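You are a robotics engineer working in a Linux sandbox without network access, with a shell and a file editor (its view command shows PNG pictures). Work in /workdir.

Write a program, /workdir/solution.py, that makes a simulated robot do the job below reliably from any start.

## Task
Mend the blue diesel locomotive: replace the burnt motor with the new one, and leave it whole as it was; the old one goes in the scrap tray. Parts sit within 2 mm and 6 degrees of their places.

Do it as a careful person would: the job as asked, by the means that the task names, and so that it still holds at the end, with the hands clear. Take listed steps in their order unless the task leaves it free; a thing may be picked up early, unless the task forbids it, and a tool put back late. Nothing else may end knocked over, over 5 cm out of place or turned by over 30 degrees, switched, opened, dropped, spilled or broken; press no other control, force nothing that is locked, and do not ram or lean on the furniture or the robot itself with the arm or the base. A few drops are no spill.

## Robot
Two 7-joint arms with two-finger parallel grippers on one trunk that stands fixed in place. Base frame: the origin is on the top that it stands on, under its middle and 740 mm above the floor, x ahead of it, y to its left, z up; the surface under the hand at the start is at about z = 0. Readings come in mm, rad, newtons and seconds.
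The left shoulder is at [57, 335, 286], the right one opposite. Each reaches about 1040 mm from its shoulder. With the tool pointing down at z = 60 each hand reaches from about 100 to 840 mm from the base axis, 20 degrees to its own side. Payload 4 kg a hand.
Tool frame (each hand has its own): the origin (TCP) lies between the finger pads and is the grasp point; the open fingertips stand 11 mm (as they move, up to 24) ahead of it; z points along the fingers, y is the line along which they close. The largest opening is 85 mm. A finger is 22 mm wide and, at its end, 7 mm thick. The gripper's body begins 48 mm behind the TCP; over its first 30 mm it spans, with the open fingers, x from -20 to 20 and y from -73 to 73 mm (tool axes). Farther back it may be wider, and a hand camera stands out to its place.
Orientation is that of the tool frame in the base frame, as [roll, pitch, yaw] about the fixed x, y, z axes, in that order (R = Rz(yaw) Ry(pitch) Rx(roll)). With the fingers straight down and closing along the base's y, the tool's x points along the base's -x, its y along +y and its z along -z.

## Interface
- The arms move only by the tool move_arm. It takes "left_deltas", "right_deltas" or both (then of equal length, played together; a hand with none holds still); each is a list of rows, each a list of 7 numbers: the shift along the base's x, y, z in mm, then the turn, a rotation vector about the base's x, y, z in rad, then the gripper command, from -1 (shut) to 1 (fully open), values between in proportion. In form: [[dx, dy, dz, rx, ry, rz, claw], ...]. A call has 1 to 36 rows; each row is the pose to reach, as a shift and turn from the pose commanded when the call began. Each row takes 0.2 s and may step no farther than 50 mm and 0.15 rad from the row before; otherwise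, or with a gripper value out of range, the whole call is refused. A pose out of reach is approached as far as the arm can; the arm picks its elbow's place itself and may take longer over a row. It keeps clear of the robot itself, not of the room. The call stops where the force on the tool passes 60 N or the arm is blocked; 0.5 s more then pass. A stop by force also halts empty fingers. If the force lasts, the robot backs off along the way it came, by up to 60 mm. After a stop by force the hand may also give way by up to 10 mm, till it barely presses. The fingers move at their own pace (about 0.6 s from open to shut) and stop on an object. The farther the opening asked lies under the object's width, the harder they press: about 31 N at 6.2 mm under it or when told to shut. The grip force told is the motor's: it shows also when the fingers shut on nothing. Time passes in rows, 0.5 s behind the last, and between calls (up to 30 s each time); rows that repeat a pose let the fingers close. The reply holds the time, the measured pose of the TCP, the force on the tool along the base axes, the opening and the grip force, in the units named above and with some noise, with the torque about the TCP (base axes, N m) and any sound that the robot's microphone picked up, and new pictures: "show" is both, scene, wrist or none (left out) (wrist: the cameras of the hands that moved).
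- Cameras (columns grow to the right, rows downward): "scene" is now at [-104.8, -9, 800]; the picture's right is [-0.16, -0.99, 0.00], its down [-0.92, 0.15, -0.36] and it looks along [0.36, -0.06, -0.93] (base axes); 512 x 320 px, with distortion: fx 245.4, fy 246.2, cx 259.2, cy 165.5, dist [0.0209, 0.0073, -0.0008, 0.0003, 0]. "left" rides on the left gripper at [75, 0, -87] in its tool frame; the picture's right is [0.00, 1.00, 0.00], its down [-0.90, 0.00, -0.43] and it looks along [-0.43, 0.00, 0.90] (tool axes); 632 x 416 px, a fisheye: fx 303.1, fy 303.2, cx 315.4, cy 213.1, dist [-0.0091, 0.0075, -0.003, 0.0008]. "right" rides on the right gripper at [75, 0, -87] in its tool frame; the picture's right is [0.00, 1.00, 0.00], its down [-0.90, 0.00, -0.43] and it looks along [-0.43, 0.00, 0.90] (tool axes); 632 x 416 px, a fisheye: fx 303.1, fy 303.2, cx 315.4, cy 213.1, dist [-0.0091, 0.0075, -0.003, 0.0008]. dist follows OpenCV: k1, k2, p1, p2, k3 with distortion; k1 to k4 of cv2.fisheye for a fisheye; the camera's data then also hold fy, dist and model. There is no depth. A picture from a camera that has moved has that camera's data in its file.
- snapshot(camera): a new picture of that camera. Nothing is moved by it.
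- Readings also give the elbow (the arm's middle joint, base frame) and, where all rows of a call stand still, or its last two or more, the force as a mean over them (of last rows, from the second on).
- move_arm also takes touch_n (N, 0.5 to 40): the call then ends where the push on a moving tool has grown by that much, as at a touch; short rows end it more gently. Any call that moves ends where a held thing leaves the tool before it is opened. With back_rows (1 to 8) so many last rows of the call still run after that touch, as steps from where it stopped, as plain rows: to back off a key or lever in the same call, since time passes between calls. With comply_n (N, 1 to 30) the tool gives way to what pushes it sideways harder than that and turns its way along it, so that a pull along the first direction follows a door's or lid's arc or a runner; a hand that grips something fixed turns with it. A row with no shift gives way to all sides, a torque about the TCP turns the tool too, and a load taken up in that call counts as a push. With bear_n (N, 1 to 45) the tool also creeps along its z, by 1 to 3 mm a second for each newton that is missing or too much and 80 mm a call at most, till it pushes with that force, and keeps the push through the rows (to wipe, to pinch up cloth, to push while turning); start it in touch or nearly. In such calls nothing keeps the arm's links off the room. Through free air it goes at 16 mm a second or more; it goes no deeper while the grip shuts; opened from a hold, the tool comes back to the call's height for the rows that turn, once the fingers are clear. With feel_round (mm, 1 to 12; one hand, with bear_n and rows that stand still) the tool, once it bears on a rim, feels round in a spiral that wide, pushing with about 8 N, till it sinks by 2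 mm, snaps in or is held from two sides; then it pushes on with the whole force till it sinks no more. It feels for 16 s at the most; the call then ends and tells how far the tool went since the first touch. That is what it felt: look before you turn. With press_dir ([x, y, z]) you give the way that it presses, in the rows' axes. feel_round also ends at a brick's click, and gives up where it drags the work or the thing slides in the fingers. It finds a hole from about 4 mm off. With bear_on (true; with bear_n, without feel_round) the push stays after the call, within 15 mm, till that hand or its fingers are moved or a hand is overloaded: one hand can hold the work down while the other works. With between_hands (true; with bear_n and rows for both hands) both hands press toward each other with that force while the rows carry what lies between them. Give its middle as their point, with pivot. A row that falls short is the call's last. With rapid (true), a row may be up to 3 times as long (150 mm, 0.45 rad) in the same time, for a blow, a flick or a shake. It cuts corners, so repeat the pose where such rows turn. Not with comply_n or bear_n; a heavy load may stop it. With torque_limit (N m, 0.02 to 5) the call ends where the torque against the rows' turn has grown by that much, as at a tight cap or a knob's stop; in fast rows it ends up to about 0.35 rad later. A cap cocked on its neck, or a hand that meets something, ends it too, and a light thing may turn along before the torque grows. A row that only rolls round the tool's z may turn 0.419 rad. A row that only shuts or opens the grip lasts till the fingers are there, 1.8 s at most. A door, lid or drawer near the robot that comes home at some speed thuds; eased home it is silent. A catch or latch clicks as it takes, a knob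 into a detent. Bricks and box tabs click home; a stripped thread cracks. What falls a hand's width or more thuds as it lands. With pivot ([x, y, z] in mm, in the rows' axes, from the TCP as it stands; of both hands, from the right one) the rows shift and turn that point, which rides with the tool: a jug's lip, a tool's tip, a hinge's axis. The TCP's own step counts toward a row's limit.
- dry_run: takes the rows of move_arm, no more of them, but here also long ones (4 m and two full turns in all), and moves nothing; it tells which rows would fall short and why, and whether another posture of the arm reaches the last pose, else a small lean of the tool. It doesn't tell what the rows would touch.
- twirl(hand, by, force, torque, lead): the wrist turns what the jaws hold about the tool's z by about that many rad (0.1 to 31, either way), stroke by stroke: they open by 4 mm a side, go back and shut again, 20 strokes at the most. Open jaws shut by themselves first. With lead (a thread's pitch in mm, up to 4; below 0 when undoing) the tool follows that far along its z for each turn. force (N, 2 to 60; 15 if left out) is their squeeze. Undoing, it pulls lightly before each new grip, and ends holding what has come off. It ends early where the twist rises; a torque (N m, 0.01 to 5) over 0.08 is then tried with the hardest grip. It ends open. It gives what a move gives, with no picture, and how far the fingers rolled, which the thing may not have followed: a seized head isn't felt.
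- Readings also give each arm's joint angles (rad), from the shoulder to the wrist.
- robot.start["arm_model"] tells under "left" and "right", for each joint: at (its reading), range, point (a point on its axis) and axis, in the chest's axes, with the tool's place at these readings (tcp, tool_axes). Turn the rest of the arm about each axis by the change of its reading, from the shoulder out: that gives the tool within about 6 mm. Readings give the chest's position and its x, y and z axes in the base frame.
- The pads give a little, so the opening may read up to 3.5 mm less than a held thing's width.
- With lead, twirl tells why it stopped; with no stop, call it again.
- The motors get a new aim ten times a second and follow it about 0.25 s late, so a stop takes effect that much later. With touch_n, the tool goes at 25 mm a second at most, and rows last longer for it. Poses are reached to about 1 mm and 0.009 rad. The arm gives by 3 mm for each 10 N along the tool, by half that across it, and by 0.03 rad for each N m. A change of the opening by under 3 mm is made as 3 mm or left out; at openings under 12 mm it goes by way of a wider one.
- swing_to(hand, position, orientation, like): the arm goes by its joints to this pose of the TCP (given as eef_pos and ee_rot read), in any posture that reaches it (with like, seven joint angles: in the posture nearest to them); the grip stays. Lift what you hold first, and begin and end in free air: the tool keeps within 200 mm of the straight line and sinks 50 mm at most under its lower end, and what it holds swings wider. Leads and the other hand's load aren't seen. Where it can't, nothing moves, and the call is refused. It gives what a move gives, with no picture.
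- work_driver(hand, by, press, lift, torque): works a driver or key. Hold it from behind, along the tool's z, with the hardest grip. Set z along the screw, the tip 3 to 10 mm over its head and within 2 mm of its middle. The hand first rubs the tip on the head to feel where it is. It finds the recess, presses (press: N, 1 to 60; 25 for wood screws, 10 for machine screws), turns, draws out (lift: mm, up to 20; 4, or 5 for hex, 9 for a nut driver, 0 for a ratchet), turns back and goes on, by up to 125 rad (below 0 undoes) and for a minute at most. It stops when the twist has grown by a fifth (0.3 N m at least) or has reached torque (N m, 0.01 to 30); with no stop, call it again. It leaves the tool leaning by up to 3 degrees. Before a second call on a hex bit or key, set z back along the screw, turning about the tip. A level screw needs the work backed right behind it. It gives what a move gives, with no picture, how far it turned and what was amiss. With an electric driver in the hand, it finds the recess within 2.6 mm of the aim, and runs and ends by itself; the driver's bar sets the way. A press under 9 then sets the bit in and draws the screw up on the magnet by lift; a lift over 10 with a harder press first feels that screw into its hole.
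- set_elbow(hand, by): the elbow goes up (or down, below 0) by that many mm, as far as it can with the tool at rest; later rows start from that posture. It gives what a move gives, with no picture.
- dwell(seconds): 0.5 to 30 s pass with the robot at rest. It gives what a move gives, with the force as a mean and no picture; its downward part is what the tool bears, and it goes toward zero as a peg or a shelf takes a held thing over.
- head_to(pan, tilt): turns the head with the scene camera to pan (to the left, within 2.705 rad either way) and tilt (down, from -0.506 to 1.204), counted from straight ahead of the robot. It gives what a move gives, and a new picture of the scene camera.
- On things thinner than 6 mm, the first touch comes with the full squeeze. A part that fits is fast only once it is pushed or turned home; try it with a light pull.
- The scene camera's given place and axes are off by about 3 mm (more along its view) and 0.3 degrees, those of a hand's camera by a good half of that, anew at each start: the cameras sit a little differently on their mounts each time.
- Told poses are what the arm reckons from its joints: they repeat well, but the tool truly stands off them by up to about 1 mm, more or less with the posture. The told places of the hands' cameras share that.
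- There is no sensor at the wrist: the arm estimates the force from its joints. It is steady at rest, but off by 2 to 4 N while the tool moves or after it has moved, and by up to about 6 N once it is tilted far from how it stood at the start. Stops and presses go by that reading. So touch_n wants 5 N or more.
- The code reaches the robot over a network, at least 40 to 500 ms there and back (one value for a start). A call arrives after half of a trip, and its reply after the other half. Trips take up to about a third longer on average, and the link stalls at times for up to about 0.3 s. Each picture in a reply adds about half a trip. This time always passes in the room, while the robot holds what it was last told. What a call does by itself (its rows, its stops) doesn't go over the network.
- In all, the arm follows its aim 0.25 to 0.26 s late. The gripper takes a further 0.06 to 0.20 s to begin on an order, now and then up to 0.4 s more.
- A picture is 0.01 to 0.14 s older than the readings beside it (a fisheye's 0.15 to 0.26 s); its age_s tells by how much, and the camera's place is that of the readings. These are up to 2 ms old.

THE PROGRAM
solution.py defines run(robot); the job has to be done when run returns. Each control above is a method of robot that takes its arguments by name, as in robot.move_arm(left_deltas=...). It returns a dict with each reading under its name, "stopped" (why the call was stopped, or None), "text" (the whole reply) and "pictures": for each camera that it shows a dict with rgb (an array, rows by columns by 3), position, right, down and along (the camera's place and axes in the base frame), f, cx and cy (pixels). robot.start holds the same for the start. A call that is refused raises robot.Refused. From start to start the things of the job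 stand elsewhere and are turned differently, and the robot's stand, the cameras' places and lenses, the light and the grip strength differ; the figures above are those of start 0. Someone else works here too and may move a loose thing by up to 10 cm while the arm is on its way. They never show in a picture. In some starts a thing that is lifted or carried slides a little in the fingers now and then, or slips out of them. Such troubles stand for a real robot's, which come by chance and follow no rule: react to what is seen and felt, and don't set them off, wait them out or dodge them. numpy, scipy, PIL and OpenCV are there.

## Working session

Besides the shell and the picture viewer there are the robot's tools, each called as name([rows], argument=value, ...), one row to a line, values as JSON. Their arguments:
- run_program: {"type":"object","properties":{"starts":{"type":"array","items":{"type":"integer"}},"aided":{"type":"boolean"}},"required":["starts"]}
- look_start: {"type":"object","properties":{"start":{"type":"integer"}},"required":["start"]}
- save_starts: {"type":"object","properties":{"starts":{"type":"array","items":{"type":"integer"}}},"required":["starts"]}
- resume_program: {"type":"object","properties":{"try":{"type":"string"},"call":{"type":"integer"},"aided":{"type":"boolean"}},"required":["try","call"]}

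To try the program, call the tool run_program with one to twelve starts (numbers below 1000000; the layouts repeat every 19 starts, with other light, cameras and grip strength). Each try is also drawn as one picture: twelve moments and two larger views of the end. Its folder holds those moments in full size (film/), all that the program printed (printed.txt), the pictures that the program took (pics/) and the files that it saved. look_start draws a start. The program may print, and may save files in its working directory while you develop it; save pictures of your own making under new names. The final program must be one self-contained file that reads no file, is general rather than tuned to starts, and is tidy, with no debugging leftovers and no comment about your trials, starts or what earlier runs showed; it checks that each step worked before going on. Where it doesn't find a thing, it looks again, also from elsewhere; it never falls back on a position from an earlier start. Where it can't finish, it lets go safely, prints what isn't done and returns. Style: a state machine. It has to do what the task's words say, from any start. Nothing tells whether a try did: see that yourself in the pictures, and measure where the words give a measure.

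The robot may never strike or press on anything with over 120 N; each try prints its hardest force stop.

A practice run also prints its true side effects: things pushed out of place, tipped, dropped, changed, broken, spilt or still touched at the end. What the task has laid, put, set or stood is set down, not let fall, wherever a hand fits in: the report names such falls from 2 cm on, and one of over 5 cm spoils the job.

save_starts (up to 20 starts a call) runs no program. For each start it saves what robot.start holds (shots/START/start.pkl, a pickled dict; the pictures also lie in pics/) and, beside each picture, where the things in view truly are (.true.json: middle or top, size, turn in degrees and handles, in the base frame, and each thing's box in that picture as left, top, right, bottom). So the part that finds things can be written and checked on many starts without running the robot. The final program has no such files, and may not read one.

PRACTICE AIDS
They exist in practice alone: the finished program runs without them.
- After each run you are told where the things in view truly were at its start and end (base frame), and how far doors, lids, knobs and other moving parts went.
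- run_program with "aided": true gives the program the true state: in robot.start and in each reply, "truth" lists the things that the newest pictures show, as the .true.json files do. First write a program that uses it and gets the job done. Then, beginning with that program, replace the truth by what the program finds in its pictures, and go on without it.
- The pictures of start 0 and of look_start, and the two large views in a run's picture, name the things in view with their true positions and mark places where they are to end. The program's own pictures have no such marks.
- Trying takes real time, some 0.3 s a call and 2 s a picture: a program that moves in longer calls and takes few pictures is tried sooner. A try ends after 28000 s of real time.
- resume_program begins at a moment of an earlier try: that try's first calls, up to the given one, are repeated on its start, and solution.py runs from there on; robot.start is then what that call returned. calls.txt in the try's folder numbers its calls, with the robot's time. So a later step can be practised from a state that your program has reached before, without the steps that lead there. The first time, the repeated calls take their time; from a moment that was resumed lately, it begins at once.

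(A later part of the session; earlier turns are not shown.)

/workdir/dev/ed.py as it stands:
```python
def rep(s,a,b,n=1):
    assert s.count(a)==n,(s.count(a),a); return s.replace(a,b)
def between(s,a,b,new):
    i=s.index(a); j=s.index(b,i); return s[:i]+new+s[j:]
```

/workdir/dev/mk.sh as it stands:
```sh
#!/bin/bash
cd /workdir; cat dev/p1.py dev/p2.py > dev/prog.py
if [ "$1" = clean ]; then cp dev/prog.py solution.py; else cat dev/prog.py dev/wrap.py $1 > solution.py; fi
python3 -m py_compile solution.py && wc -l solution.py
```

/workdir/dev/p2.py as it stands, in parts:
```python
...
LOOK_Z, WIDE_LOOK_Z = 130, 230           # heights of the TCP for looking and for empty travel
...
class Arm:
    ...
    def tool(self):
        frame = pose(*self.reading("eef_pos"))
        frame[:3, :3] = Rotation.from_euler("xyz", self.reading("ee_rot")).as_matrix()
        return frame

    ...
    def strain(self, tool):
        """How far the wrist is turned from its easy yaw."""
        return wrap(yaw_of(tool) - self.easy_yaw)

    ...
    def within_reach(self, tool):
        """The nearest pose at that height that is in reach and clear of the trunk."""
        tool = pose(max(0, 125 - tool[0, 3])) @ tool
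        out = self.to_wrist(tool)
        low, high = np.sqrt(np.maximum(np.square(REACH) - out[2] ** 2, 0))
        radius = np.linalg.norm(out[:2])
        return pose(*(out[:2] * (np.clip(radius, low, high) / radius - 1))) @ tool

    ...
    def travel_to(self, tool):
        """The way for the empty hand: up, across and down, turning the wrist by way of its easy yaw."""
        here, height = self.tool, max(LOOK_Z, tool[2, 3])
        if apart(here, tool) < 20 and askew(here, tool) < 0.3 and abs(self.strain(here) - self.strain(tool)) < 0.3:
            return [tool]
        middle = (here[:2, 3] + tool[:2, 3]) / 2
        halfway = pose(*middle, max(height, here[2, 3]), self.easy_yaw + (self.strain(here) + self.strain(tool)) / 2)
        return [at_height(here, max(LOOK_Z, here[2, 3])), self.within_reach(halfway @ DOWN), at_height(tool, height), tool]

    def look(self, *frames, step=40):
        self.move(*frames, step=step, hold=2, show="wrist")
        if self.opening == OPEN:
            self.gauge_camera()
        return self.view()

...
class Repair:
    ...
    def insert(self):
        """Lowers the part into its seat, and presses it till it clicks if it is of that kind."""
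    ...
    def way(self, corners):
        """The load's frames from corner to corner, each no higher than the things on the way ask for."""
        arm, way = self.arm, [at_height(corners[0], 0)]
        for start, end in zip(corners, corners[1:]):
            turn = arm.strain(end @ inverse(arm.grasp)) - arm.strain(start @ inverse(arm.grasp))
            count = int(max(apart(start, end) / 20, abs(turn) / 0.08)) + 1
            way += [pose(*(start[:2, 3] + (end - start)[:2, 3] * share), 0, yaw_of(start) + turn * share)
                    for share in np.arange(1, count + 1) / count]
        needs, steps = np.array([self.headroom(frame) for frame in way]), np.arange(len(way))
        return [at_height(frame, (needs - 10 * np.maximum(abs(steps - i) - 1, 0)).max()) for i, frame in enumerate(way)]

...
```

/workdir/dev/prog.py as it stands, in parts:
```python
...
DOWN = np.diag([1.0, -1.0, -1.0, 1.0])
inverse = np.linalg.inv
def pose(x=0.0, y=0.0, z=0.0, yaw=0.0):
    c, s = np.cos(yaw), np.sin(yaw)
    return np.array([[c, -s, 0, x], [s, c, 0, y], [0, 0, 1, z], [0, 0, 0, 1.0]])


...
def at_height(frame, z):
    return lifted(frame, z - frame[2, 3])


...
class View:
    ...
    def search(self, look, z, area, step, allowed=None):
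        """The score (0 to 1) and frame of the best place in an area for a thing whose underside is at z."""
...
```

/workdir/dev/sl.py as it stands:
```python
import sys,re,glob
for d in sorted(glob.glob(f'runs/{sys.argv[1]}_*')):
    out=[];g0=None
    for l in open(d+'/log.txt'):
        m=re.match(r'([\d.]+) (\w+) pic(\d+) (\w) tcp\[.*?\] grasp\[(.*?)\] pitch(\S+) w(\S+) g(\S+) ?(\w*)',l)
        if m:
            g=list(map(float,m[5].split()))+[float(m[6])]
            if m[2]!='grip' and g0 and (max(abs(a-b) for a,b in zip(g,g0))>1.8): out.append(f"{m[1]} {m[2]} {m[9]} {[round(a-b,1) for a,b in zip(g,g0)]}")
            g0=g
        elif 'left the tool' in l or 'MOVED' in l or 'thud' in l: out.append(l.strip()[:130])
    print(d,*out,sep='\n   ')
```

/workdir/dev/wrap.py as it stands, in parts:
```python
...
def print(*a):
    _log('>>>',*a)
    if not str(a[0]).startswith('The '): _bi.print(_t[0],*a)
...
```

run_program(starts=[50,51,52,53,54,55,56,57,58,59,60,61], aided=true)

```text
start 50: the program ran to its end; ended at 207 s after 104 calls; force stops 0; side effects: none; picture: runs/021_start50/film.png
truly, at the start (base frame, mm): service stand middle [143.0, 64.0, 12.0], turned -109.0 degrees; new motor middle [211.0, -198.0, 12.0], turned -91.0 degrees; diesel chassis middle [143.0, 64.0, 33.0], turned -109.0 degrees; locomotive body middle [143.0, 64.0, 47.0], turned -109.0 degrees; diesel scrap top [213.0, 317.0, 4.0], turned -93.0 degrees; locomotive leaflet middle [411.0, 83.0, 133.0], turned -86.0 degrees; spares tray middle [211.0, -198.0, 8.0], turned -91.0 degrees; green t-shirt middle [215.0, 694.0, 34.0], its own corners (two of the hem, then the upper outer ends) [[193.0, 664.0, 1.0], [203.0, 722.0, 1.0], [183.0, 789.0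, 1.0], [259.0, 644.0, 1.0]], the middle of its top edge [220.0, 729.0, 60.0], 18% lying open; scrap tray middle [213.0, 317.0, 8.0], turned -93.0 degrees
truly, at the end (base frame, mm): service stand middle [143.0, 64.0, 12.0], turned -109.0 degrees; locomotive body middle [143.0, 64.0, 47.0], turned -109.0 degrees; burnt motor middle [214.0, 326.0, 12.0], turned -96.0 degrees; diesel scrap top [213.0, 317.0, 4.0], turned -93.0 degrees; green t-shirt middle [215.0, 694.0, 34.0], its own corners (two of the hem, then the upper outer ends) [[193.0, 664.0, 1.0], [203.0, 722.0, 1.0], [183.0, 789.0, 1.0], [259.0, 644.0, 1.0]], the middle of its top edge [220.0, 729.0, 60.0], 18% lying open; red t-shirt middle [-25.0, 716.0, 34.0], its own corners (two of the hem, then the upper outer ends) [[-3.0, 746.0, 1.0], [-13.0, 688.0, 1.0], [7.0, 621.0, 1.0], [-69.0, 766.0, 1.0]], the middle of its top edge [-30.0, 681.0, 60.0], 17% lying open; scrap tray middle [213.0, 317.0, 8.0], turned -93.0 degrees
left: 0 t 207.5

start 51: the program ran to its end; ended at 293 s after 126 calls; force stops 0; side effects: none; picture: runs/021_start51/film.png
truly, at the start (base frame, mm): service stand middle [186.0, 31.0, 12.0], turned -48.0 degrees; new motor middle [215.0, -253.0, 12.0], turned -67.0 degrees; diesel chassis middle [186.0, 31.0, 33.0], turned -48.0 degrees; locomotive body middle [186.0, 31.0, 47.0], turned -48.0 degrees; diesel scrap top [237.0, 280.0, 4.0], turned -100.0 degrees; locomotive leaflet middle [420.0, 60.0, 133.0], turned -91.0 degrees; spares tray middle [215.0, -253.0, 8.0], turned -67.0 degrees; scrap tray middle [237.0, 280.0, 8.0], turned -100.0 degrees
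truly, at the end (base frame, mm): service stand middle [186.0, 31.0, 12.0], turned -48.0 degrees; diesel chassis middle [186.0, 31.0, 33.0], turned -48.0 degrees; circuit board middle [186.0, 31.0, 52.0], turned -48.0 degrees; locomotive body middle [186.0, 31.0, 47.0], turned -48.0 degrees; burnt motor middle [235.0, 284.0, 12.0], turned -102.0 degrees; diesel scrap top [237.0, 281.0, 4.0], turned -100.0 degrees; green t-shirt middle [215.0, 644.0, 34.0], its own corners (two of the hem, then the upper outer ends) [[193.0, 614.0, 1.0], [203.0, 672.0, 1.0], [183.0, 739.0, 1.0], [259.0, 594.0, 1.0]], the middle of its top edge [220.0, 679.0, 60.0], 18% lying open; red t-shirt middle [-26.0, 666.0, 34.0], its own corners (two of the hem, then the upper outer ends) [[-4.0, 696.0, 1.0], [-13.0, 638.0, 1.0], [6.0, 571.0, 1.0], [-69.0, 716.0, 1.0]], the middle of its top edge [-30.0, 631.0, 60.0], 17% lying open; scrap tray middle [237.0, 281.0, 8.0], turned -100.0 degrees; spares tray middle [215.0, -253.0, 8.0], turned -67.0 degrees
222.8 Setback: the right hand fell short of its aim.
225.8 Setback: the right hand fell short of its aim.
228.9 Setback: the right hand fell short of its aim.
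left: 0 t 292.4

start 52: the program ran to its end; ended at 210 s after 100 calls; force stops 0; side effects: none; picture: runs/021_start52/film.png
truly, at the start (base frame, mm): service stand middle [320.0, 11.0, 12.0], turned -81.0 degrees; new motor middle [322.0, -257.0, 12.0], turned -87.0 degrees; diesel chassis middle [320.0, 11.0, 33.0], turned -81.0 degrees; locomotive body middle [320.0, 11.0, 47.0], turned -81.0 degrees; diesel scrap top [308.0, 237.0, 4.0], turned -98.0 degrees; locomotive leaflet middle [552.0, 117.0, 133.0], turned -108.0 degrees; spares tray middle [322.0, -257.0, 8.0], turned -87.0 degrees; scrap tray middle [308.0, 237.0, 8.0], turned -98.0 degrees
truly, at the end (base frame, mm): service stand middle [320.0, 12.0, 12.0], turned -81.0 degrees; new motor middle [320.0, 12.0, 37.0], turned -81.0 degrees; diesel chassis middle [320.0, 12.0, 33.0], turned -81.0 degrees; locomotive body middle [320.0, 12.0, 47.0], turned -81.0 degrees; burnt motor middle [302.0, 231.0, 12.0], turned -96.0 degrees; diesel scrap top [308.0, 237.0, 4.0], turned -98.0 degrees; green t-shirt middle [315.0, 644.0, 34.0], its own corners (two of the hem, then the upper outer ends) [[293.0, 614.0, 1.0], [303.0, 672.0, 1.0], [283.0, 739.0, 1.0], [359.0, 594.0, 1.0]], the middle of its top edge [320.0, 679.0, 60.0], 18% lying open; red t-shirt middle [75.0, 666.0, 34.0], its own corners (two of the hem, then the upper outer ends) [[97.0, 696.0, 1.0], [87.0, 638.0, 1.0], [107.0, 571.0, 1.0], [31.0, 716.0, 1.0]], the middle of its top edge [70.0, 631.0, 60.0], 17% lying open; spares tray middle [322.0, -257.0, 8.0], turned -87.0 degrees
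left: 0 t 210.3

start 53: the program ran to its end; ended at 222 s after 96 calls; force stops 0; side effects: none; picture: runs/021_start53/film.png
truly, at the start (base frame, mm): service stand middle [262.0, 25.0, 12.0], turned -114.0 degrees; new motor middle [314.0, -290.0, 12.0], turned -84.0 degrees; diesel chassis middle [262.0, 25.0, 33.0], turned -114.0 degrees; locomotive body middle [262.0, 25.0, 47.0], turned -114.0 degrees; diesel scrap top [338.0, 271.0, 4.0], turned -93.0 degrees; locomotive leaflet middle [532.0, 130.0, 133.0], turned -86.0 degrees; scrap tray middle [338.0, 271.0, 8.0], turned -93.0 degrees; spares tray middle [314.0, -290.0, 8.0], turned -84.0 degrees
truly, at the end (base frame, mm): service stand middle [262.0, 25.0, 12.0], turned -114.0 degrees; new motor middle [262.0, 25.0, 37.0], turned -114.0 degrees; diesel chassis middle [262.0, 25.0, 33.0], turned -114.0 degrees; locomotive body middle [262.0, 25.0, 47.0], turned -113.0 degrees; burnt motor middle [340.0, 271.0, 12.0], turned -93.0 degrees; diesel scrap top [339.0, 271.0, 4.0], turned -93.0 degrees; green t-shirt middle [315.0, 644.0, 34.0], its own corners (two of the hem, then the upper outer ends) [[293.0, 614.0, 1.0], [303.0, 672.0, 1.0], [283.0, 739.0, 1.0], [359.0, 594.0, 1.0]], the middle of its top edge [320.0, 679.0, 60.0], 18% lying open; red t-shirt middle [75.0, 666.0, 34.0], its own corners (two of the hem, then the upper outer ends) [[97.0, 696.0, 1.0], [87.0, 638.0, 1.0], [107.0, 571.0, 1.0], [31.0, 716.0, 1.0]], the middle of its top edge [70.0, 631.0, 60.0], 17% lying open; spares tray middle [314.0, -290.0, 8.0], turned -84.0 degrees; scrap tray middle [339.0, 271.0, 8.0], turned -93.0 degrees
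left: 0 t 221.5

start 54: the program ran to its end; ended at 196 s after 101 calls; force stops 0; side effects: none; picture: runs/021_start54/film.png
truly, at the start (base frame, mm): service stand middle [302.0, 118.0, 12.0], turned -76.0 degrees; new motor middle [319.0, -148.0, 12.0], turned -87.0 degrees; diesel chassis middle [302.0, 118.0, 33.0], turned -76.0 degrees; locomotive body middle [302.0, 118.0, 47.0], turned -76.0 degrees; diesel scrap top [327.0, 347.0, 4.0], turned -97.0 degrees; locomotive leaflet middle [523.0, 109.0, 133.0], turned -89.0 degrees; scrap tray middle [327.0, 347.0, 8.0], turned -97.0 degrees; spares tray middle [319.0, -148.0, 8.0], turned -87.0 degrees
truly, at the end (base frame, mm): service stand middle [302.0, 118.0, 12.0], turned -76.0 degrees; diesel chassis middle [302.0, 118.0, 33.0], turned -76.0 degrees; locomotive body middle [302.0, 118.0, 47.0], turned -76.0 degrees; burnt motor middle [330.0, 351.0, 12.0], turned -96.0 degrees; diesel scrap top [327.0, 347.0, 4.0], turned -97.0 degrees; green t-shirt middle [315.0, 744.0, 34.0], its own corners (two of the hem, then the upper outer ends) [[293.0, 714.0, 1.0], [303.0, 772.0, 1.0], [283.0, 839.0, 1.0], [359.0, 694.0, 1.0]], the middle of its top edge [320.0, 779.0, 60.0], 18% lying open; red t-shirt middle [75.0, 766.0, 34.0], its own corners (two of the hem, then the upper outer ends) [[97.0, 796.0, 1.0], [87.0, 738.0, 1.0], [107.0, 671.0, 1.0], [31.0, 816.0, 1.0]], the middle of its top edge [70.0, 731.0, 60.0], 17% lying open; scrap tray middle [327.0, 347.0, 8.0], turned -97.0 degrees
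left: 0 t 195.7

start 55: the program ran to its end; ended at 206 s after 96 calls; force stops 0; side effects: none; picture: runs/021_start55/film.png
truly, at the start (base frame, mm): service stand middle [190.0, -21.0, 12.0], turned -100.0 degrees; new motor middle [313.0, -254.0, 12.0], turned -87.0 degrees; diesel chassis middle [190.0, -21.0, 33.0], turned -100.0 degrees; locomotive body middle [190.0, -21.0, 47.0], turned -100.0 degrees; diesel scrap top [363.0, 254.0, 4.0], turned -109.0 degrees; locomotive leaflet middle [560.0, 74.0, 133.0], turned -94.0 degrees; scrap tray middle [363.0, 254.0, 8.0], turned -109.0 degrees; spares tray middle [313.0, -254.0, 8.0], turned -87.0 degrees
truly, at the end (base frame, mm): service stand middle [190.0, -21.0, 12.0], turned -100.0 degrees; new motor middle [189.0, -21.0, 37.0], turned -100.0 degrees; diesel chassis middle [190.0, -21.0, 33.0], turned -100.0 degrees; locomotive body middle [190.0, -21.0, 47.0], turned -100.0 degrees; burnt motor middle [366.0, 257.0, 12.0], turned -108.0 degrees; diesel scrap top [363.0, 254.0, 4.0], turned -109.0 degrees; green t-shirt middle [315.0, 644.0, 34.0], its own corners (two of the hem, then the upper outer ends) [[293.0, 614.0, 1.0], [303.0, 672.0, 1.0], [283.0, 739.0, 1.0], [359.0, 594.0, 1.0]], the middle of its top edge [320.0, 679.0, 60.0], 18% lying open; red t-shirt middle [74.0, 666.0, 34.0], its own corners (two of the hem, then the upper outer ends) [[96.0, 696.0, 1.0], [87.0, 638.0, 1.0], [106.0, 571.0, 1.0], [31.0, 716.0, 1.0]], the middle of its top edge [70.0, 631.0, 60.0], 17% lying open; spares tray middle [313.0, -254.0, 8.0], turned -87.0 degrees
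left: 0 t 205.5

start 56: the program ran to its end; ended at 206 s after 98 calls; force stops 0; side effects: none; picture: runs/021_start56/film.png
truly, at the start (base frame, mm): service stand middle [226.0, 94.0, 12.0], turned -114.0 degrees; new motor middle [267.0, -188.0, 12.0], turned -83.0 degrees; diesel chassis middle [226.0, 94.0, 33.0], turned -114.0 degrees; locomotive body middle [226.0, 94.0, 47.0], turned -114.0 degrees; diesel scrap top [303.0, 325.0, 4.0], turned -75.0 degrees; locomotive leaflet middle [502.0, 28.0, 133.0], turned -94.0 degrees; spares tray middle [267.0, -188.0, 8.0], turned -83.0 degrees; scrap tray middle [303.0, 325.0, 8.0], turned -75.0 degrees
truly, at the end (base frame, mm): service stand middle [226.0, 94.0, 12.0], turned -114.0 degrees; new motor middle [226.0, 94.0, 37.0], turned -114.0 degrees; diesel chassis middle [226.0, 94.0, 33.0], turned -114.0 degrees; locomotive body middle [226.0, 94.0, 47.0], turned -114.0 degrees; burnt motor middle [300.0, 331.0, 12.0], turned -78.0 degrees; diesel scrap top [303.0, 325.0, 4.0], turned -75.0 degrees; green t-shirt middle [265.0, 744.0, 34.0], its own corners (two of the hem, then the upper outer ends) [[243.0, 714.0, 1.0], [253.0, 772.0, 1.0], [233.0, 839.0, 1.0], [309.0, 694.0, 1.0]], the middle of its top edge [270.0, 779.0, 60.0], 18% lying open; red t-shirt middle [25.0, 766.0, 34.0], its own corners (two of the hem, then the upper outer ends) [[47.0, 796.0, 1.0], [37.0, 738.0, 1.0], [57.0, 671.0, 1.0], [-19.0, 816.0, 1.0]], the middle of its top edge [20.0, 731.0, 60.0], 17% lying open; scrap tray middle [303.0, 325.0, 8.0], turned -75.0 degrees
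left: 0 t 205.9

start 57: the program ran to its end; ended at 220 s after 103 calls; force stops 0; side effects: none; picture: runs/021_start57/film.png
truly, at the start (base frame, mm): service stand middle [251.0, 31.0, 12.0], turned -134.0 degrees; new motor middle [312.0, -281.0, 12.0], turned -76.0 degrees; diesel chassis middle [251.0, 31.0, 33.0], turned -134.0 degrees; locomotive body middle [251.0, 31.0, 47.0], turned -134.0 degrees; diesel scrap top [280.0, 245.0, 4.0], turned -103.0 degrees; locomotive leaflet middle [572.0, -53.0, 133.0], turned -82.0 degrees; scrap tray middle [280.0, 245.0, 8.0], turned -103.0 degrees; spares tray middle [312.0, -281.0, 8.0], turned -76.0 degrees
truly, at the end (base frame, mm): service stand middle [251.0, 31.0, 12.0], turned -134.0 degrees; new motor middle [251.0, 31.0, 37.0], turned -134.0 degrees; diesel chassis middle [251.0, 31.0, 33.0], turned -134.0 degrees; locomotive body middle [251.0, 31.0, 47.0], turned -134.0 degrees; burnt motor middle [277.0, 247.0, 12.0], turned -102.0 degrees; diesel scrap top [280.0, 245.0, 4.0], turned -103.0 degrees; green t-shirt middle [315.0, 644.0, 34.0], its own corners (two of the hem, then the upper outer ends) [[293.0, 614.0, 1.0], [303.0, 672.0, 1.0], [283.0, 739.0, 1.0], [359.0, 594.0, 1.0]], the middle of its top edge [320.0, 679.0, 60.0], 18% lying open; red t-shirt middle [74.0, 666.0, 34.0], its own corners (two of the hem, then the upper outer ends) [[96.0, 696.0, 1.0], [87.0, 638.0, 1.0], [106.0, 571.0, 1.0], [31.0, 716.0, 1.0]], the middle of its top edge [70.0, 631.0, 60.0], 17% lying open; spares tray middle [312.0, -281.0, 8.0], turned -76.0 degrees
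left: 0 t 219.4

start 58: the program ran to its end; ended at 206 s after 105 calls; force stops 0; side effects: none; picture: runs/021_start58/film.png
truly, at the start (base frame, mm): service stand middle [210.0, 1.0, 12.0], turned -35.0 degrees; new motor middle [322.0, -270.0, 12.0], turned -84.0 degrees; diesel chassis middle [210.0, 1.0, 33.0], turned -35.0 degrees; locomotive body middle [210.0, 1.0, 47.0], turned -35.0 degrees; diesel scrap top [325.0, 299.0, 4.0], turned -87.0 degrees; locomotive leaflet middle [548.0, 27.0, 133.0], turned -91.0 degrees; scrap tray middle [325.0, 299.0, 8.0], turned -87.0 degrees; spares tray middle [322.0, -270.0, 8.0], turned -84.0 degrees
truly, at the end (base frame, mm): service stand middle [210.0, 1.0, 12.0], turned -35.0 degrees; new motor middle [209.0, 2.0, 37.0], turned -35.0 degrees; diesel chassis middle [210.0, 1.0, 33.0], turned -35.0 degrees; locomotive body middle [210.0, 1.0, 47.0], turned -35.0 degrees; burnt motor middle [327.0, 302.0, 12.0], turned -87.0 degrees; diesel scrap top [326.0, 299.0, 4.0], turned -87.0 degrees; green t-shirt middle [315.0, 644.0, 34.0], its own corners (two of the hem, then the upper outer ends) [[293.0, 614.0, 1.0], [303.0, 672.0, 1.0], [283.0, 739.0, 1.0], [359.0, 594.0, 1.0]], the middle of its top edge [320.0, 679.0, 60.0], 18% lying open; red t-shirt middle [75.0, 666.0, 34.0], its own corners (two of the hem, then the upper outer ends) [[97.0, 696.0, 1.0], [87.0, 638.0, 1.0], [107.0, 571.0, 1.0], [31.0, 716.0, 1.0]], the middle of its top edge [70.0, 631.0, 60.0], 17% lying open; scrap tray middle [326.0, 299.0, 8.0], turned -87.0 degrees; spares tray middle [322.0, -270.0, 8.0], turned -84.0 degrees
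left: 0 t 206.0

start 59: the program ran to its end; ended at 206 s after 101 calls; force stops 0; side effects: none; picture: runs/021_start59/film.png
truly, at the start (base frame, mm): service stand middle [358.0, -46.0, 12.0], turned -98.0 degrees; new motor middle [316.0, -337.0, 12.0], turned -78.0 degrees; diesel chassis middle [358.0, -46.0, 33.0], turned -98.0 degrees; locomotive body middle [358.0, -46.0, 47.0], turned -98.0 degrees; diesel scrap top [367.0, 191.0, 4.0], turned -103.0 degrees; scrap tray middle [367.0, 191.0, 8.0], turned -103.0 degrees; locomotive leaflet middle [542.0, -120.0, 133.0], turned -86.0 degrees; spares tray middle [316.0, -337.0, 8.0], turned -78.0 degrees
truly, at the end (base frame, mm): service stand middle [358.0, -46.0, 12.0], turned -98.0 degrees; new motor middle [358.0, -46.0, 37.0], turned -98.0 degrees; diesel chassis middle [358.0, -46.0, 33.0], turned -98.0 degrees; locomotive body middle [358.0, -46.0, 47.0], turned -98.0 degrees; burnt motor middle [371.0, 198.0, 12.0], turned -102.0 degrees; diesel scrap top [368.0, 191.0, 4.0], turned -103.0 degrees; green t-shirt middle [315.0, 594.0, 34.0], its own corners (two of the hem, then the upper outer ends) [[293.0, 564.0, 1.0], [303.0, 622.0, 1.0], [283.0, 689.0, 1.0], [359.0, 544.0, 1.0]], the middle of its top edge [320.0, 629.0, 60.0], 18% lying open; red t-shirt middle [74.0, 616.0, 34.0], its own corners (two of the hem, then the upper outer ends) [[96.0, 646.0, 1.0], [87.0, 588.0, 1.0], [106.0, 521.0, 1.0], [31.0, 666.0, 1.0]], the middle of its top edge [70.0, 581.0, 60.0], 17% lying open; spares tray middle [316.0, -337.0, 8.0], turned -78.0 degrees
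left: 0 t 205.7

start 60: the program ran to its end; ended at 276 s after 119 calls; force stops 0; side effects: none; picture: runs/021_start60/film.png
truly, at the start (base frame, mm): service stand middle [266.0, -56.0, 12.0], turned -104.0 degrees; new motor middle [268.0, -347.0, 12.0], turned -74.0 degrees; diesel chassis middle [266.0, -56.0, 33.0], turned -104.0 degrees; locomotive body middle [266.0, -56.0, 47.0], turned -104.0 degrees; diesel scrap top [265.0, 217.0, 4.0], turned -62.0 degrees; locomotive leaflet middle [519.0, -33.0, 133.0], turned -104.0 degrees; scrap tray middle [265.0, 217.0, 8.0], turned -62.0 degrees; spares tray middle [268.0, -347.0, 8.0], turned -74.0 degrees
truly, at the end (base frame, mm): service stand middle [266.0, -56.0, 12.0], turned -104.0 degrees; new motor middle [266.0, -56.0, 37.0], turned -104.0 degrees; diesel chassis middle [266.0, -56.0, 33.0], turned -104.0 degrees; circuit board middle [266.0, -56.0, 52.0], turned -104.0 degrees; locomotive body middle [266.0, -56.0, 47.0], turned -104.0 degrees; burnt motor middle [268.0, 213.0, 12.0], turned -63.0 degrees; diesel scrap top [265.0, 217.0, 4.0], turned -62.0 degrees; green t-shirt middle [265.0, 594.0, 34.0], its own corners (two of the hem, then the upper outer ends) [[243.0, 564.0, 1.0], [253.0, 622.0, 1.0], [233.0, 689.0, 1.0], [309.0, 544.0, 1.0]], the middle of its top edge [270.0, 629.0, 60.0], 18% lying open; red t-shirt middle [24.0, 616.0, 34.0], its own corners (two of the hem, then the upper outer ends) [[46.0, 646.0, 1.0], [37.0, 588.0, 1.0], [56.0, 521.0, 1.0], [-19.0, 666.0, 1.0]], the middle of its top edge [20.0, 581.0, 60.0], 17% lying open; spares tray middle [269.0, -347.0, 8.0], turned -74.0 degrees
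198.3 Setback: the circuit board doesn't show clearly from close by.
left: 0 t 276.0

start 61: the program ran to its end; ended at 194 s after 98 calls; force stops 0; side effects: none; picture: runs/021_start61/film.png
truly, at the start (base frame, mm): service stand middle [269.0, 7.0, 12.0], turned -99.0 degrees; new motor middle [311.0, -250.0, 12.0], turned -93.0 degrees; diesel chassis middle [269.0, 7.0, 33.0], turned -99.0 degrees; locomotive body middle [269.0, 7.0, 47.0], turned -99.0 degrees; diesel scrap top [280.0, 240.0, 4.0], turned -95.0 degrees; locomotive leaflet middle [507.0, 14.0, 133.0], turned -97.0 degrees; scrap tray middle [280.0, 240.0, 8.0], turned -95.0 degrees; spares tray middle [311.0, -250.0, 8.0], turned -93.0 degrees
truly, at the end (base frame, mm): service stand middle [269.0, 7.0, 12.0], turned -99.0 degrees; new motor middle [269.0, 8.0, 37.0], turned -99.0 degrees; diesel chassis middle [269.0, 7.0, 33.0], turned -99.0 degrees; locomotive body middle [269.0, 7.0, 47.0], turned -99.0 degrees; burnt motor middle [282.0, 248.0, 12.0], turned -96.0 degrees; diesel scrap top [280.0, 241.0, 4.0], turned -95.0 degrees; green t-shirt middle [315.0, 644.0, 34.0], its own corners (two of the hem, then the upper outer ends) [[293.0, 614.0, 1.0], [303.0, 672.0, 1.0], [283.0, 739.0, 1.0], [359.0, 594.0, 1.0]], the middle of its top edge [320.0, 679.0, 60.0], 18% lying open; red t-shirt middle [75.0, 666.0, 34.0], its own corners (two of the hem, then the upper outer ends) [[97.0, 696.0, 1.0], [87.0, 638.0, 1.0], [107.0, 571.0, 1.0], [31.0, 716.0, 1.0]], the middle of its top edge [70.0, 631.0, 60.0], 17% lying open
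left: 0 t 193.5
```

```bash
cd /workdir && python3 dev/sl.py 021 | tr '\n' ' ' | sed 's/runs\/021_/\n/g' | cut -c1-400; echo; grep -c 'weak fit' runs/021_*/log.txt | tr '\n' ' '; echo; cut -c1-200 runs/021_start51/log.txt | grep -v ' off \[' | sed -n '/^20[0-9]/,/^26[0-9]/p' | head -40; grep -h 'weak fit' runs/021_*/log.txt | awk '{print $3,$4}' | sort | tr '\n' ';'
```

```text
start50 
start51 
start52    156.3 carry_to_seat circuit [-0.2, -0.2, 2.3, -1.6]    186.2 carry_to_seat body [-0.1, -0.2, 6.8, -0.2] 
start53 
start54 
start55    90.0 lift burnt [0.8, 0.4, -1.8, 0.0] 
start56 
start57    151.5 lift circuit [0.1, -0.3, 2.2, -0.2] 
start58 
start59    35.1 lift body [0.0, -0.1, 14.8, 0.8] 
start60    MOVED 198.3 [126. 169.   5.] -104.0 -> circuit board [76. 93.  5.] -103.0 0 
start61 

runs/021_start50/log.txt:1 runs/021_start51/log.txt:1 runs/021_start52/log.txt:2 runs/021_start53/log.txt:2 runs/021_start54/log.txt:2 runs/021_start55/log.txt:1 runs/021_start56/log.txt:1 runs/021_start57/log.txt:2 runs/021_start58/log.txt:2 runs/021_start59/log.txt:2 runs/021_start60/log.txt:2 runs/021_start61/log.txt:1 
207.4 find pic32 r tcp[ 317.6 -423.7  130.5] body:err[-1.3 -0.8 -0.8 -0.2] 
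214.8 grip pic33 r tcp[ 317.5 -424.3   31.2] grasp[ 0.5  0.  31.2] pitch-0.3 w34.9 g31.6 body:err[-1.1  0.3  0.  -0.4] 
218.6 lift pic34 r tcp[ 317.5 -423.7   67.8] grasp[ 0.1 -0.3 31.2] pitch-0.2 w34.9 g31.7 body:err[-0.4  0.1 -0.4 -0.3] 
    222.8 move_arm ['right hand out of reach, approached as far as the arm can: row 9 (row 9: joint 4 at its end (1 is at the shoulder); short by 20.0 mm and 0.052 rad)']
222.8 carry_to_seat pic35 r tcp[ 270.6 -295.1   68.5] grasp[ 0.1 -0.3 31.2] pitch-0.2 w34.9 g31.8 body:err[ 0.  -2.   0.3 -0.9] chassis:err[-0.1  0.1 -0.6  0.2] 
>>> Setback: the right hand fell short of its aim.
224.4 recover pic36 r tcp[ 270.5 -295.2   68.5] grasp[ 0.1 -0.2 31.2] pitch-0.2 w34.9 g31.7 body:err[ 0.1 -2.   0.3 -1. ] 
    225.8 move_arm ['right hand out of reach, approached as far as the arm can: row 2 (row 2: joint 4 at its end (1 is at the shoulder); short by 10.0 mm and 0.035 rad)']
225.8 carry_to_seat pic37 r tcp[ 268.4 -285.3   69.4] grasp[ 0.1 -0.2 31.2] pitch-0.2 w34.9 g31.9 body:err[-0.6 -2.1  0.2 -0.6] chassis:err[-0.1  0.1 -0.6  0.2] 
>>> Setback: the right hand fell short of its aim.
227.5 recover pic38 r tcp[ 268.5 -285.3   69.4] grasp[ 0.1 -0.1 31.2] pitch-0.2 w34.9 g31.9 body:err[-0.5 -1.9  0.2 -0.6] 
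    228.9 move_arm ['right hand out of reach, approached as far as the arm can: row 2 (row 2: joint 4 at its end (1 is at the shoulder); short by 10.0 mm and 0.035 rad)']
228.9 carry_to_seat pic39 r tcp[ 266.4 -276.5   68.9] grasp[ 0.1 -0.1 31.2] pitch-0.2 w34.9 g31.8 body:err[-0.5 -1.7  0.7 -0.4] chassis:err[-0.1  0.1 -0.6  0.2] 
>>> Setback: the right hand fell short of its aim.
230.5 recover pic40 r tcp[ 266.5 -276.4   68.8] grasp[ 0.3 -0.1 31.2] pitch-0.2 w34.9 g31.8 body:err[-0.8 -1.7 -0.4 -0.5] DETOUR
234.0 carry_aside pic41 r tcp[ 373.5 -279.9   68.2] grasp[ 0.3 -0.1 31.2] pitch-0.2 w34.9 g31.7 body:err[-1.5 -1.1  0.  -0.4] DETOUR
241.1 set_down pic41 r tcp[ 372.5 -279.6   75. ]  DETOUR
243.6 check pic42 r tcp[ 372.8 -279.6  105.2] {'name': 'locomotive body', 'centre': [374.0, -280.0, 18.0], 'size': [214.0, 35.0, 36.0], 'yaw': -46.0, 'tilt': 0, 'foot_top_z': [0.0, 36.0]} 
245.4 find pic43 r tcp[ 372.9 -279.3  129.4] body:err[-1.5 -0.6 -0.8 -0.3] 
253.1 grip pic44 r tcp[ 374.4 -280.    31.2] grasp[ 0.7  0.  31.2] pitch0.1 w34.9 g31.6 body:err[-0.5 -1.2  0.  -0.4] 
256.8 lift pic45 r tcp[ 373.8 -279.6   68.2] grasp[ 0.8  0.3 31.2] pitch0.2 w34.9 g31.9 body:err[-0.6 -0.3 -0.  -0.5] 
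261.9 carry_to_seat pic46 r tcp[164.2 -20.2 108.8] grasp[ 0.9  0.4 31.2] pitch0.2 w34.9 g32.0 body:err[ 0.1 -0.2  0.6 -0.6] chassis:err[ 0.7 -0.8 -1.8 -0.2] 
BOARD_LOOK 0.13;BURNT_LOOK 0.71;BURNT_LOOK 0.74;BURNT_LOOK 0.75;BURNT_LOOK 0.75;BURNT_LOOK 0.79;BURNT_LOOK 0.79;CHASSIS_LOOK 0.61;CHASSIS_LOOK 0.61;CHASSIS_LOOK 0.61;CHASSIS_LOOK 0.61;CHASSIS_LOOK 0.62;CHASSIS_LOOK 0.62;CHASSIS_LOOK 0.62;CHASSIS_LOOK 0.63;CHASSIS_LOOK 0.63;CHASSIS_LOOK 0.63;CHASSIS_LOOK 0.66;CHASSIS_LOOK 0.67;
```

```bash
cd /workdir && cat > dev/e22.py <<'E'
import sys; sys.path.insert(0,'dev')
from ed import *
s=open('dev/p2.py').read()
s=between(s,"        middle = (here[:2, 3] + tool[:2, 3]) / 2","    def look(self",'''        ends = [(*frame[:2, 3], max(height, here[2, 3]), self.easy_yaw + self.strain(frame)) for frame in (here, tool)]
        across = [self.within_reach(pose(*place) @ DOWN) for place in np.linspace(*ends, 5)[1:-1]]
        return [at_height(here, max(LOOK_Z, here[2, 3])), *across, at_height(tool, height), tool]

''')
s=rep(s,'''        needs, steps = np.array(''','''        way[1:-1] = [arm.within_reach(at_height(frame, 30) @ inverse(arm.grasp)) @ arm.grasp for frame in way[1:-1]]
        needs, steps = np.array(''')
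open('dev/p2.py','w').write(s)
E
python3 dev/e22.py; dev/mk.sh; python3 - <<'E'
import glob,pickle,re,numpy as np
L={}
for f in glob.glob('runs/0[12][0-9]_*/01_survey*.pkl'):
    n=int(re.search(r'start(\d+)',f)[1])%19; T=pickle.load(open(f,'rb')).get('T',{})
    try: L[n]=[[*T[k]['centre'][:2],T[k]['yaw']] for k in('service stand','spares tray','scrap tray','locomotive leaflet')]
    except KeyError: pass
pickle.dump(L,open('dev/layouts.pkl','wb'))
for n in sorted(L):
    a=np.array(L[n]); print(n,a[0].astype(int),*[np.r_[x[:2]-a[0,:2],x[2]].astype(int) for x in a[1:]])
E
```

```text
1218 solution.py
0 [ 251   31 -134] [  61 -312  -76] [  29  214 -103] [321 -84 -82]
1 [210   1 -35] [ 112 -271  -84] [115 298 -87] [338  26 -91]
2 [358 -46 -98] [ -42 -291  -78] [   9  237 -103] [184 -74 -86]
3 [ 266  -56 -104] [   2 -291  -74] [ -1 273 -62] [ 253   23 -104]
4 [269   7 -99] [  42 -257  -93] [ 11 233 -95] [238   7 -97]
5 [273   7 -85] [ -52 -271 -108] [-66 231 -77] [179   7 -96]
6 [ 248   21 -128] [  70 -308  -76] [ 65 240 -94] [319  26 -76]
7 [321  -9 -94] [ -51 -241  -90] [-11 242 -94] [ 199   23 -100]
8 [239 -62 -80] [ -20 -255  -84] [  -9  264 -110] [ 226   23 -102]
9 [ 289   19 -142] [  28 -274  -91] [ 28 259 -80] [280  -5 -93]
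10 [ 216   53 -109] [   4 -253  -90] [ 55 246 -95] [240 -30 -92]
11 [290   0 -72] [ -24 -246  -97] [-75 241 -97] [219   8 -81]
12 [ 143   64 -109] [  68 -262  -91] [ 70 253 -93] [268  19 -86]
13 [186  31 -48] [  29 -284  -67] [  51  249 -100] [234  29 -91]
14 [320  11 -81] [   2 -268  -87] [-12 226 -98] [ 232  106 -108]
15 [ 262   25 -114] [  52 -315  -84] [ 76 246 -93] [270 105 -86]
16 [302 118 -76] [  17 -266  -87] [ 25 229 -97] [221  -9 -89]
17 [ 190  -21 -100] [ 123 -233  -87] [ 173  275 -109] [370  95 -94]
18 [ 226   94 -114] [  41 -282  -83] [ 77 231 -75] [276 -66 -94]
```

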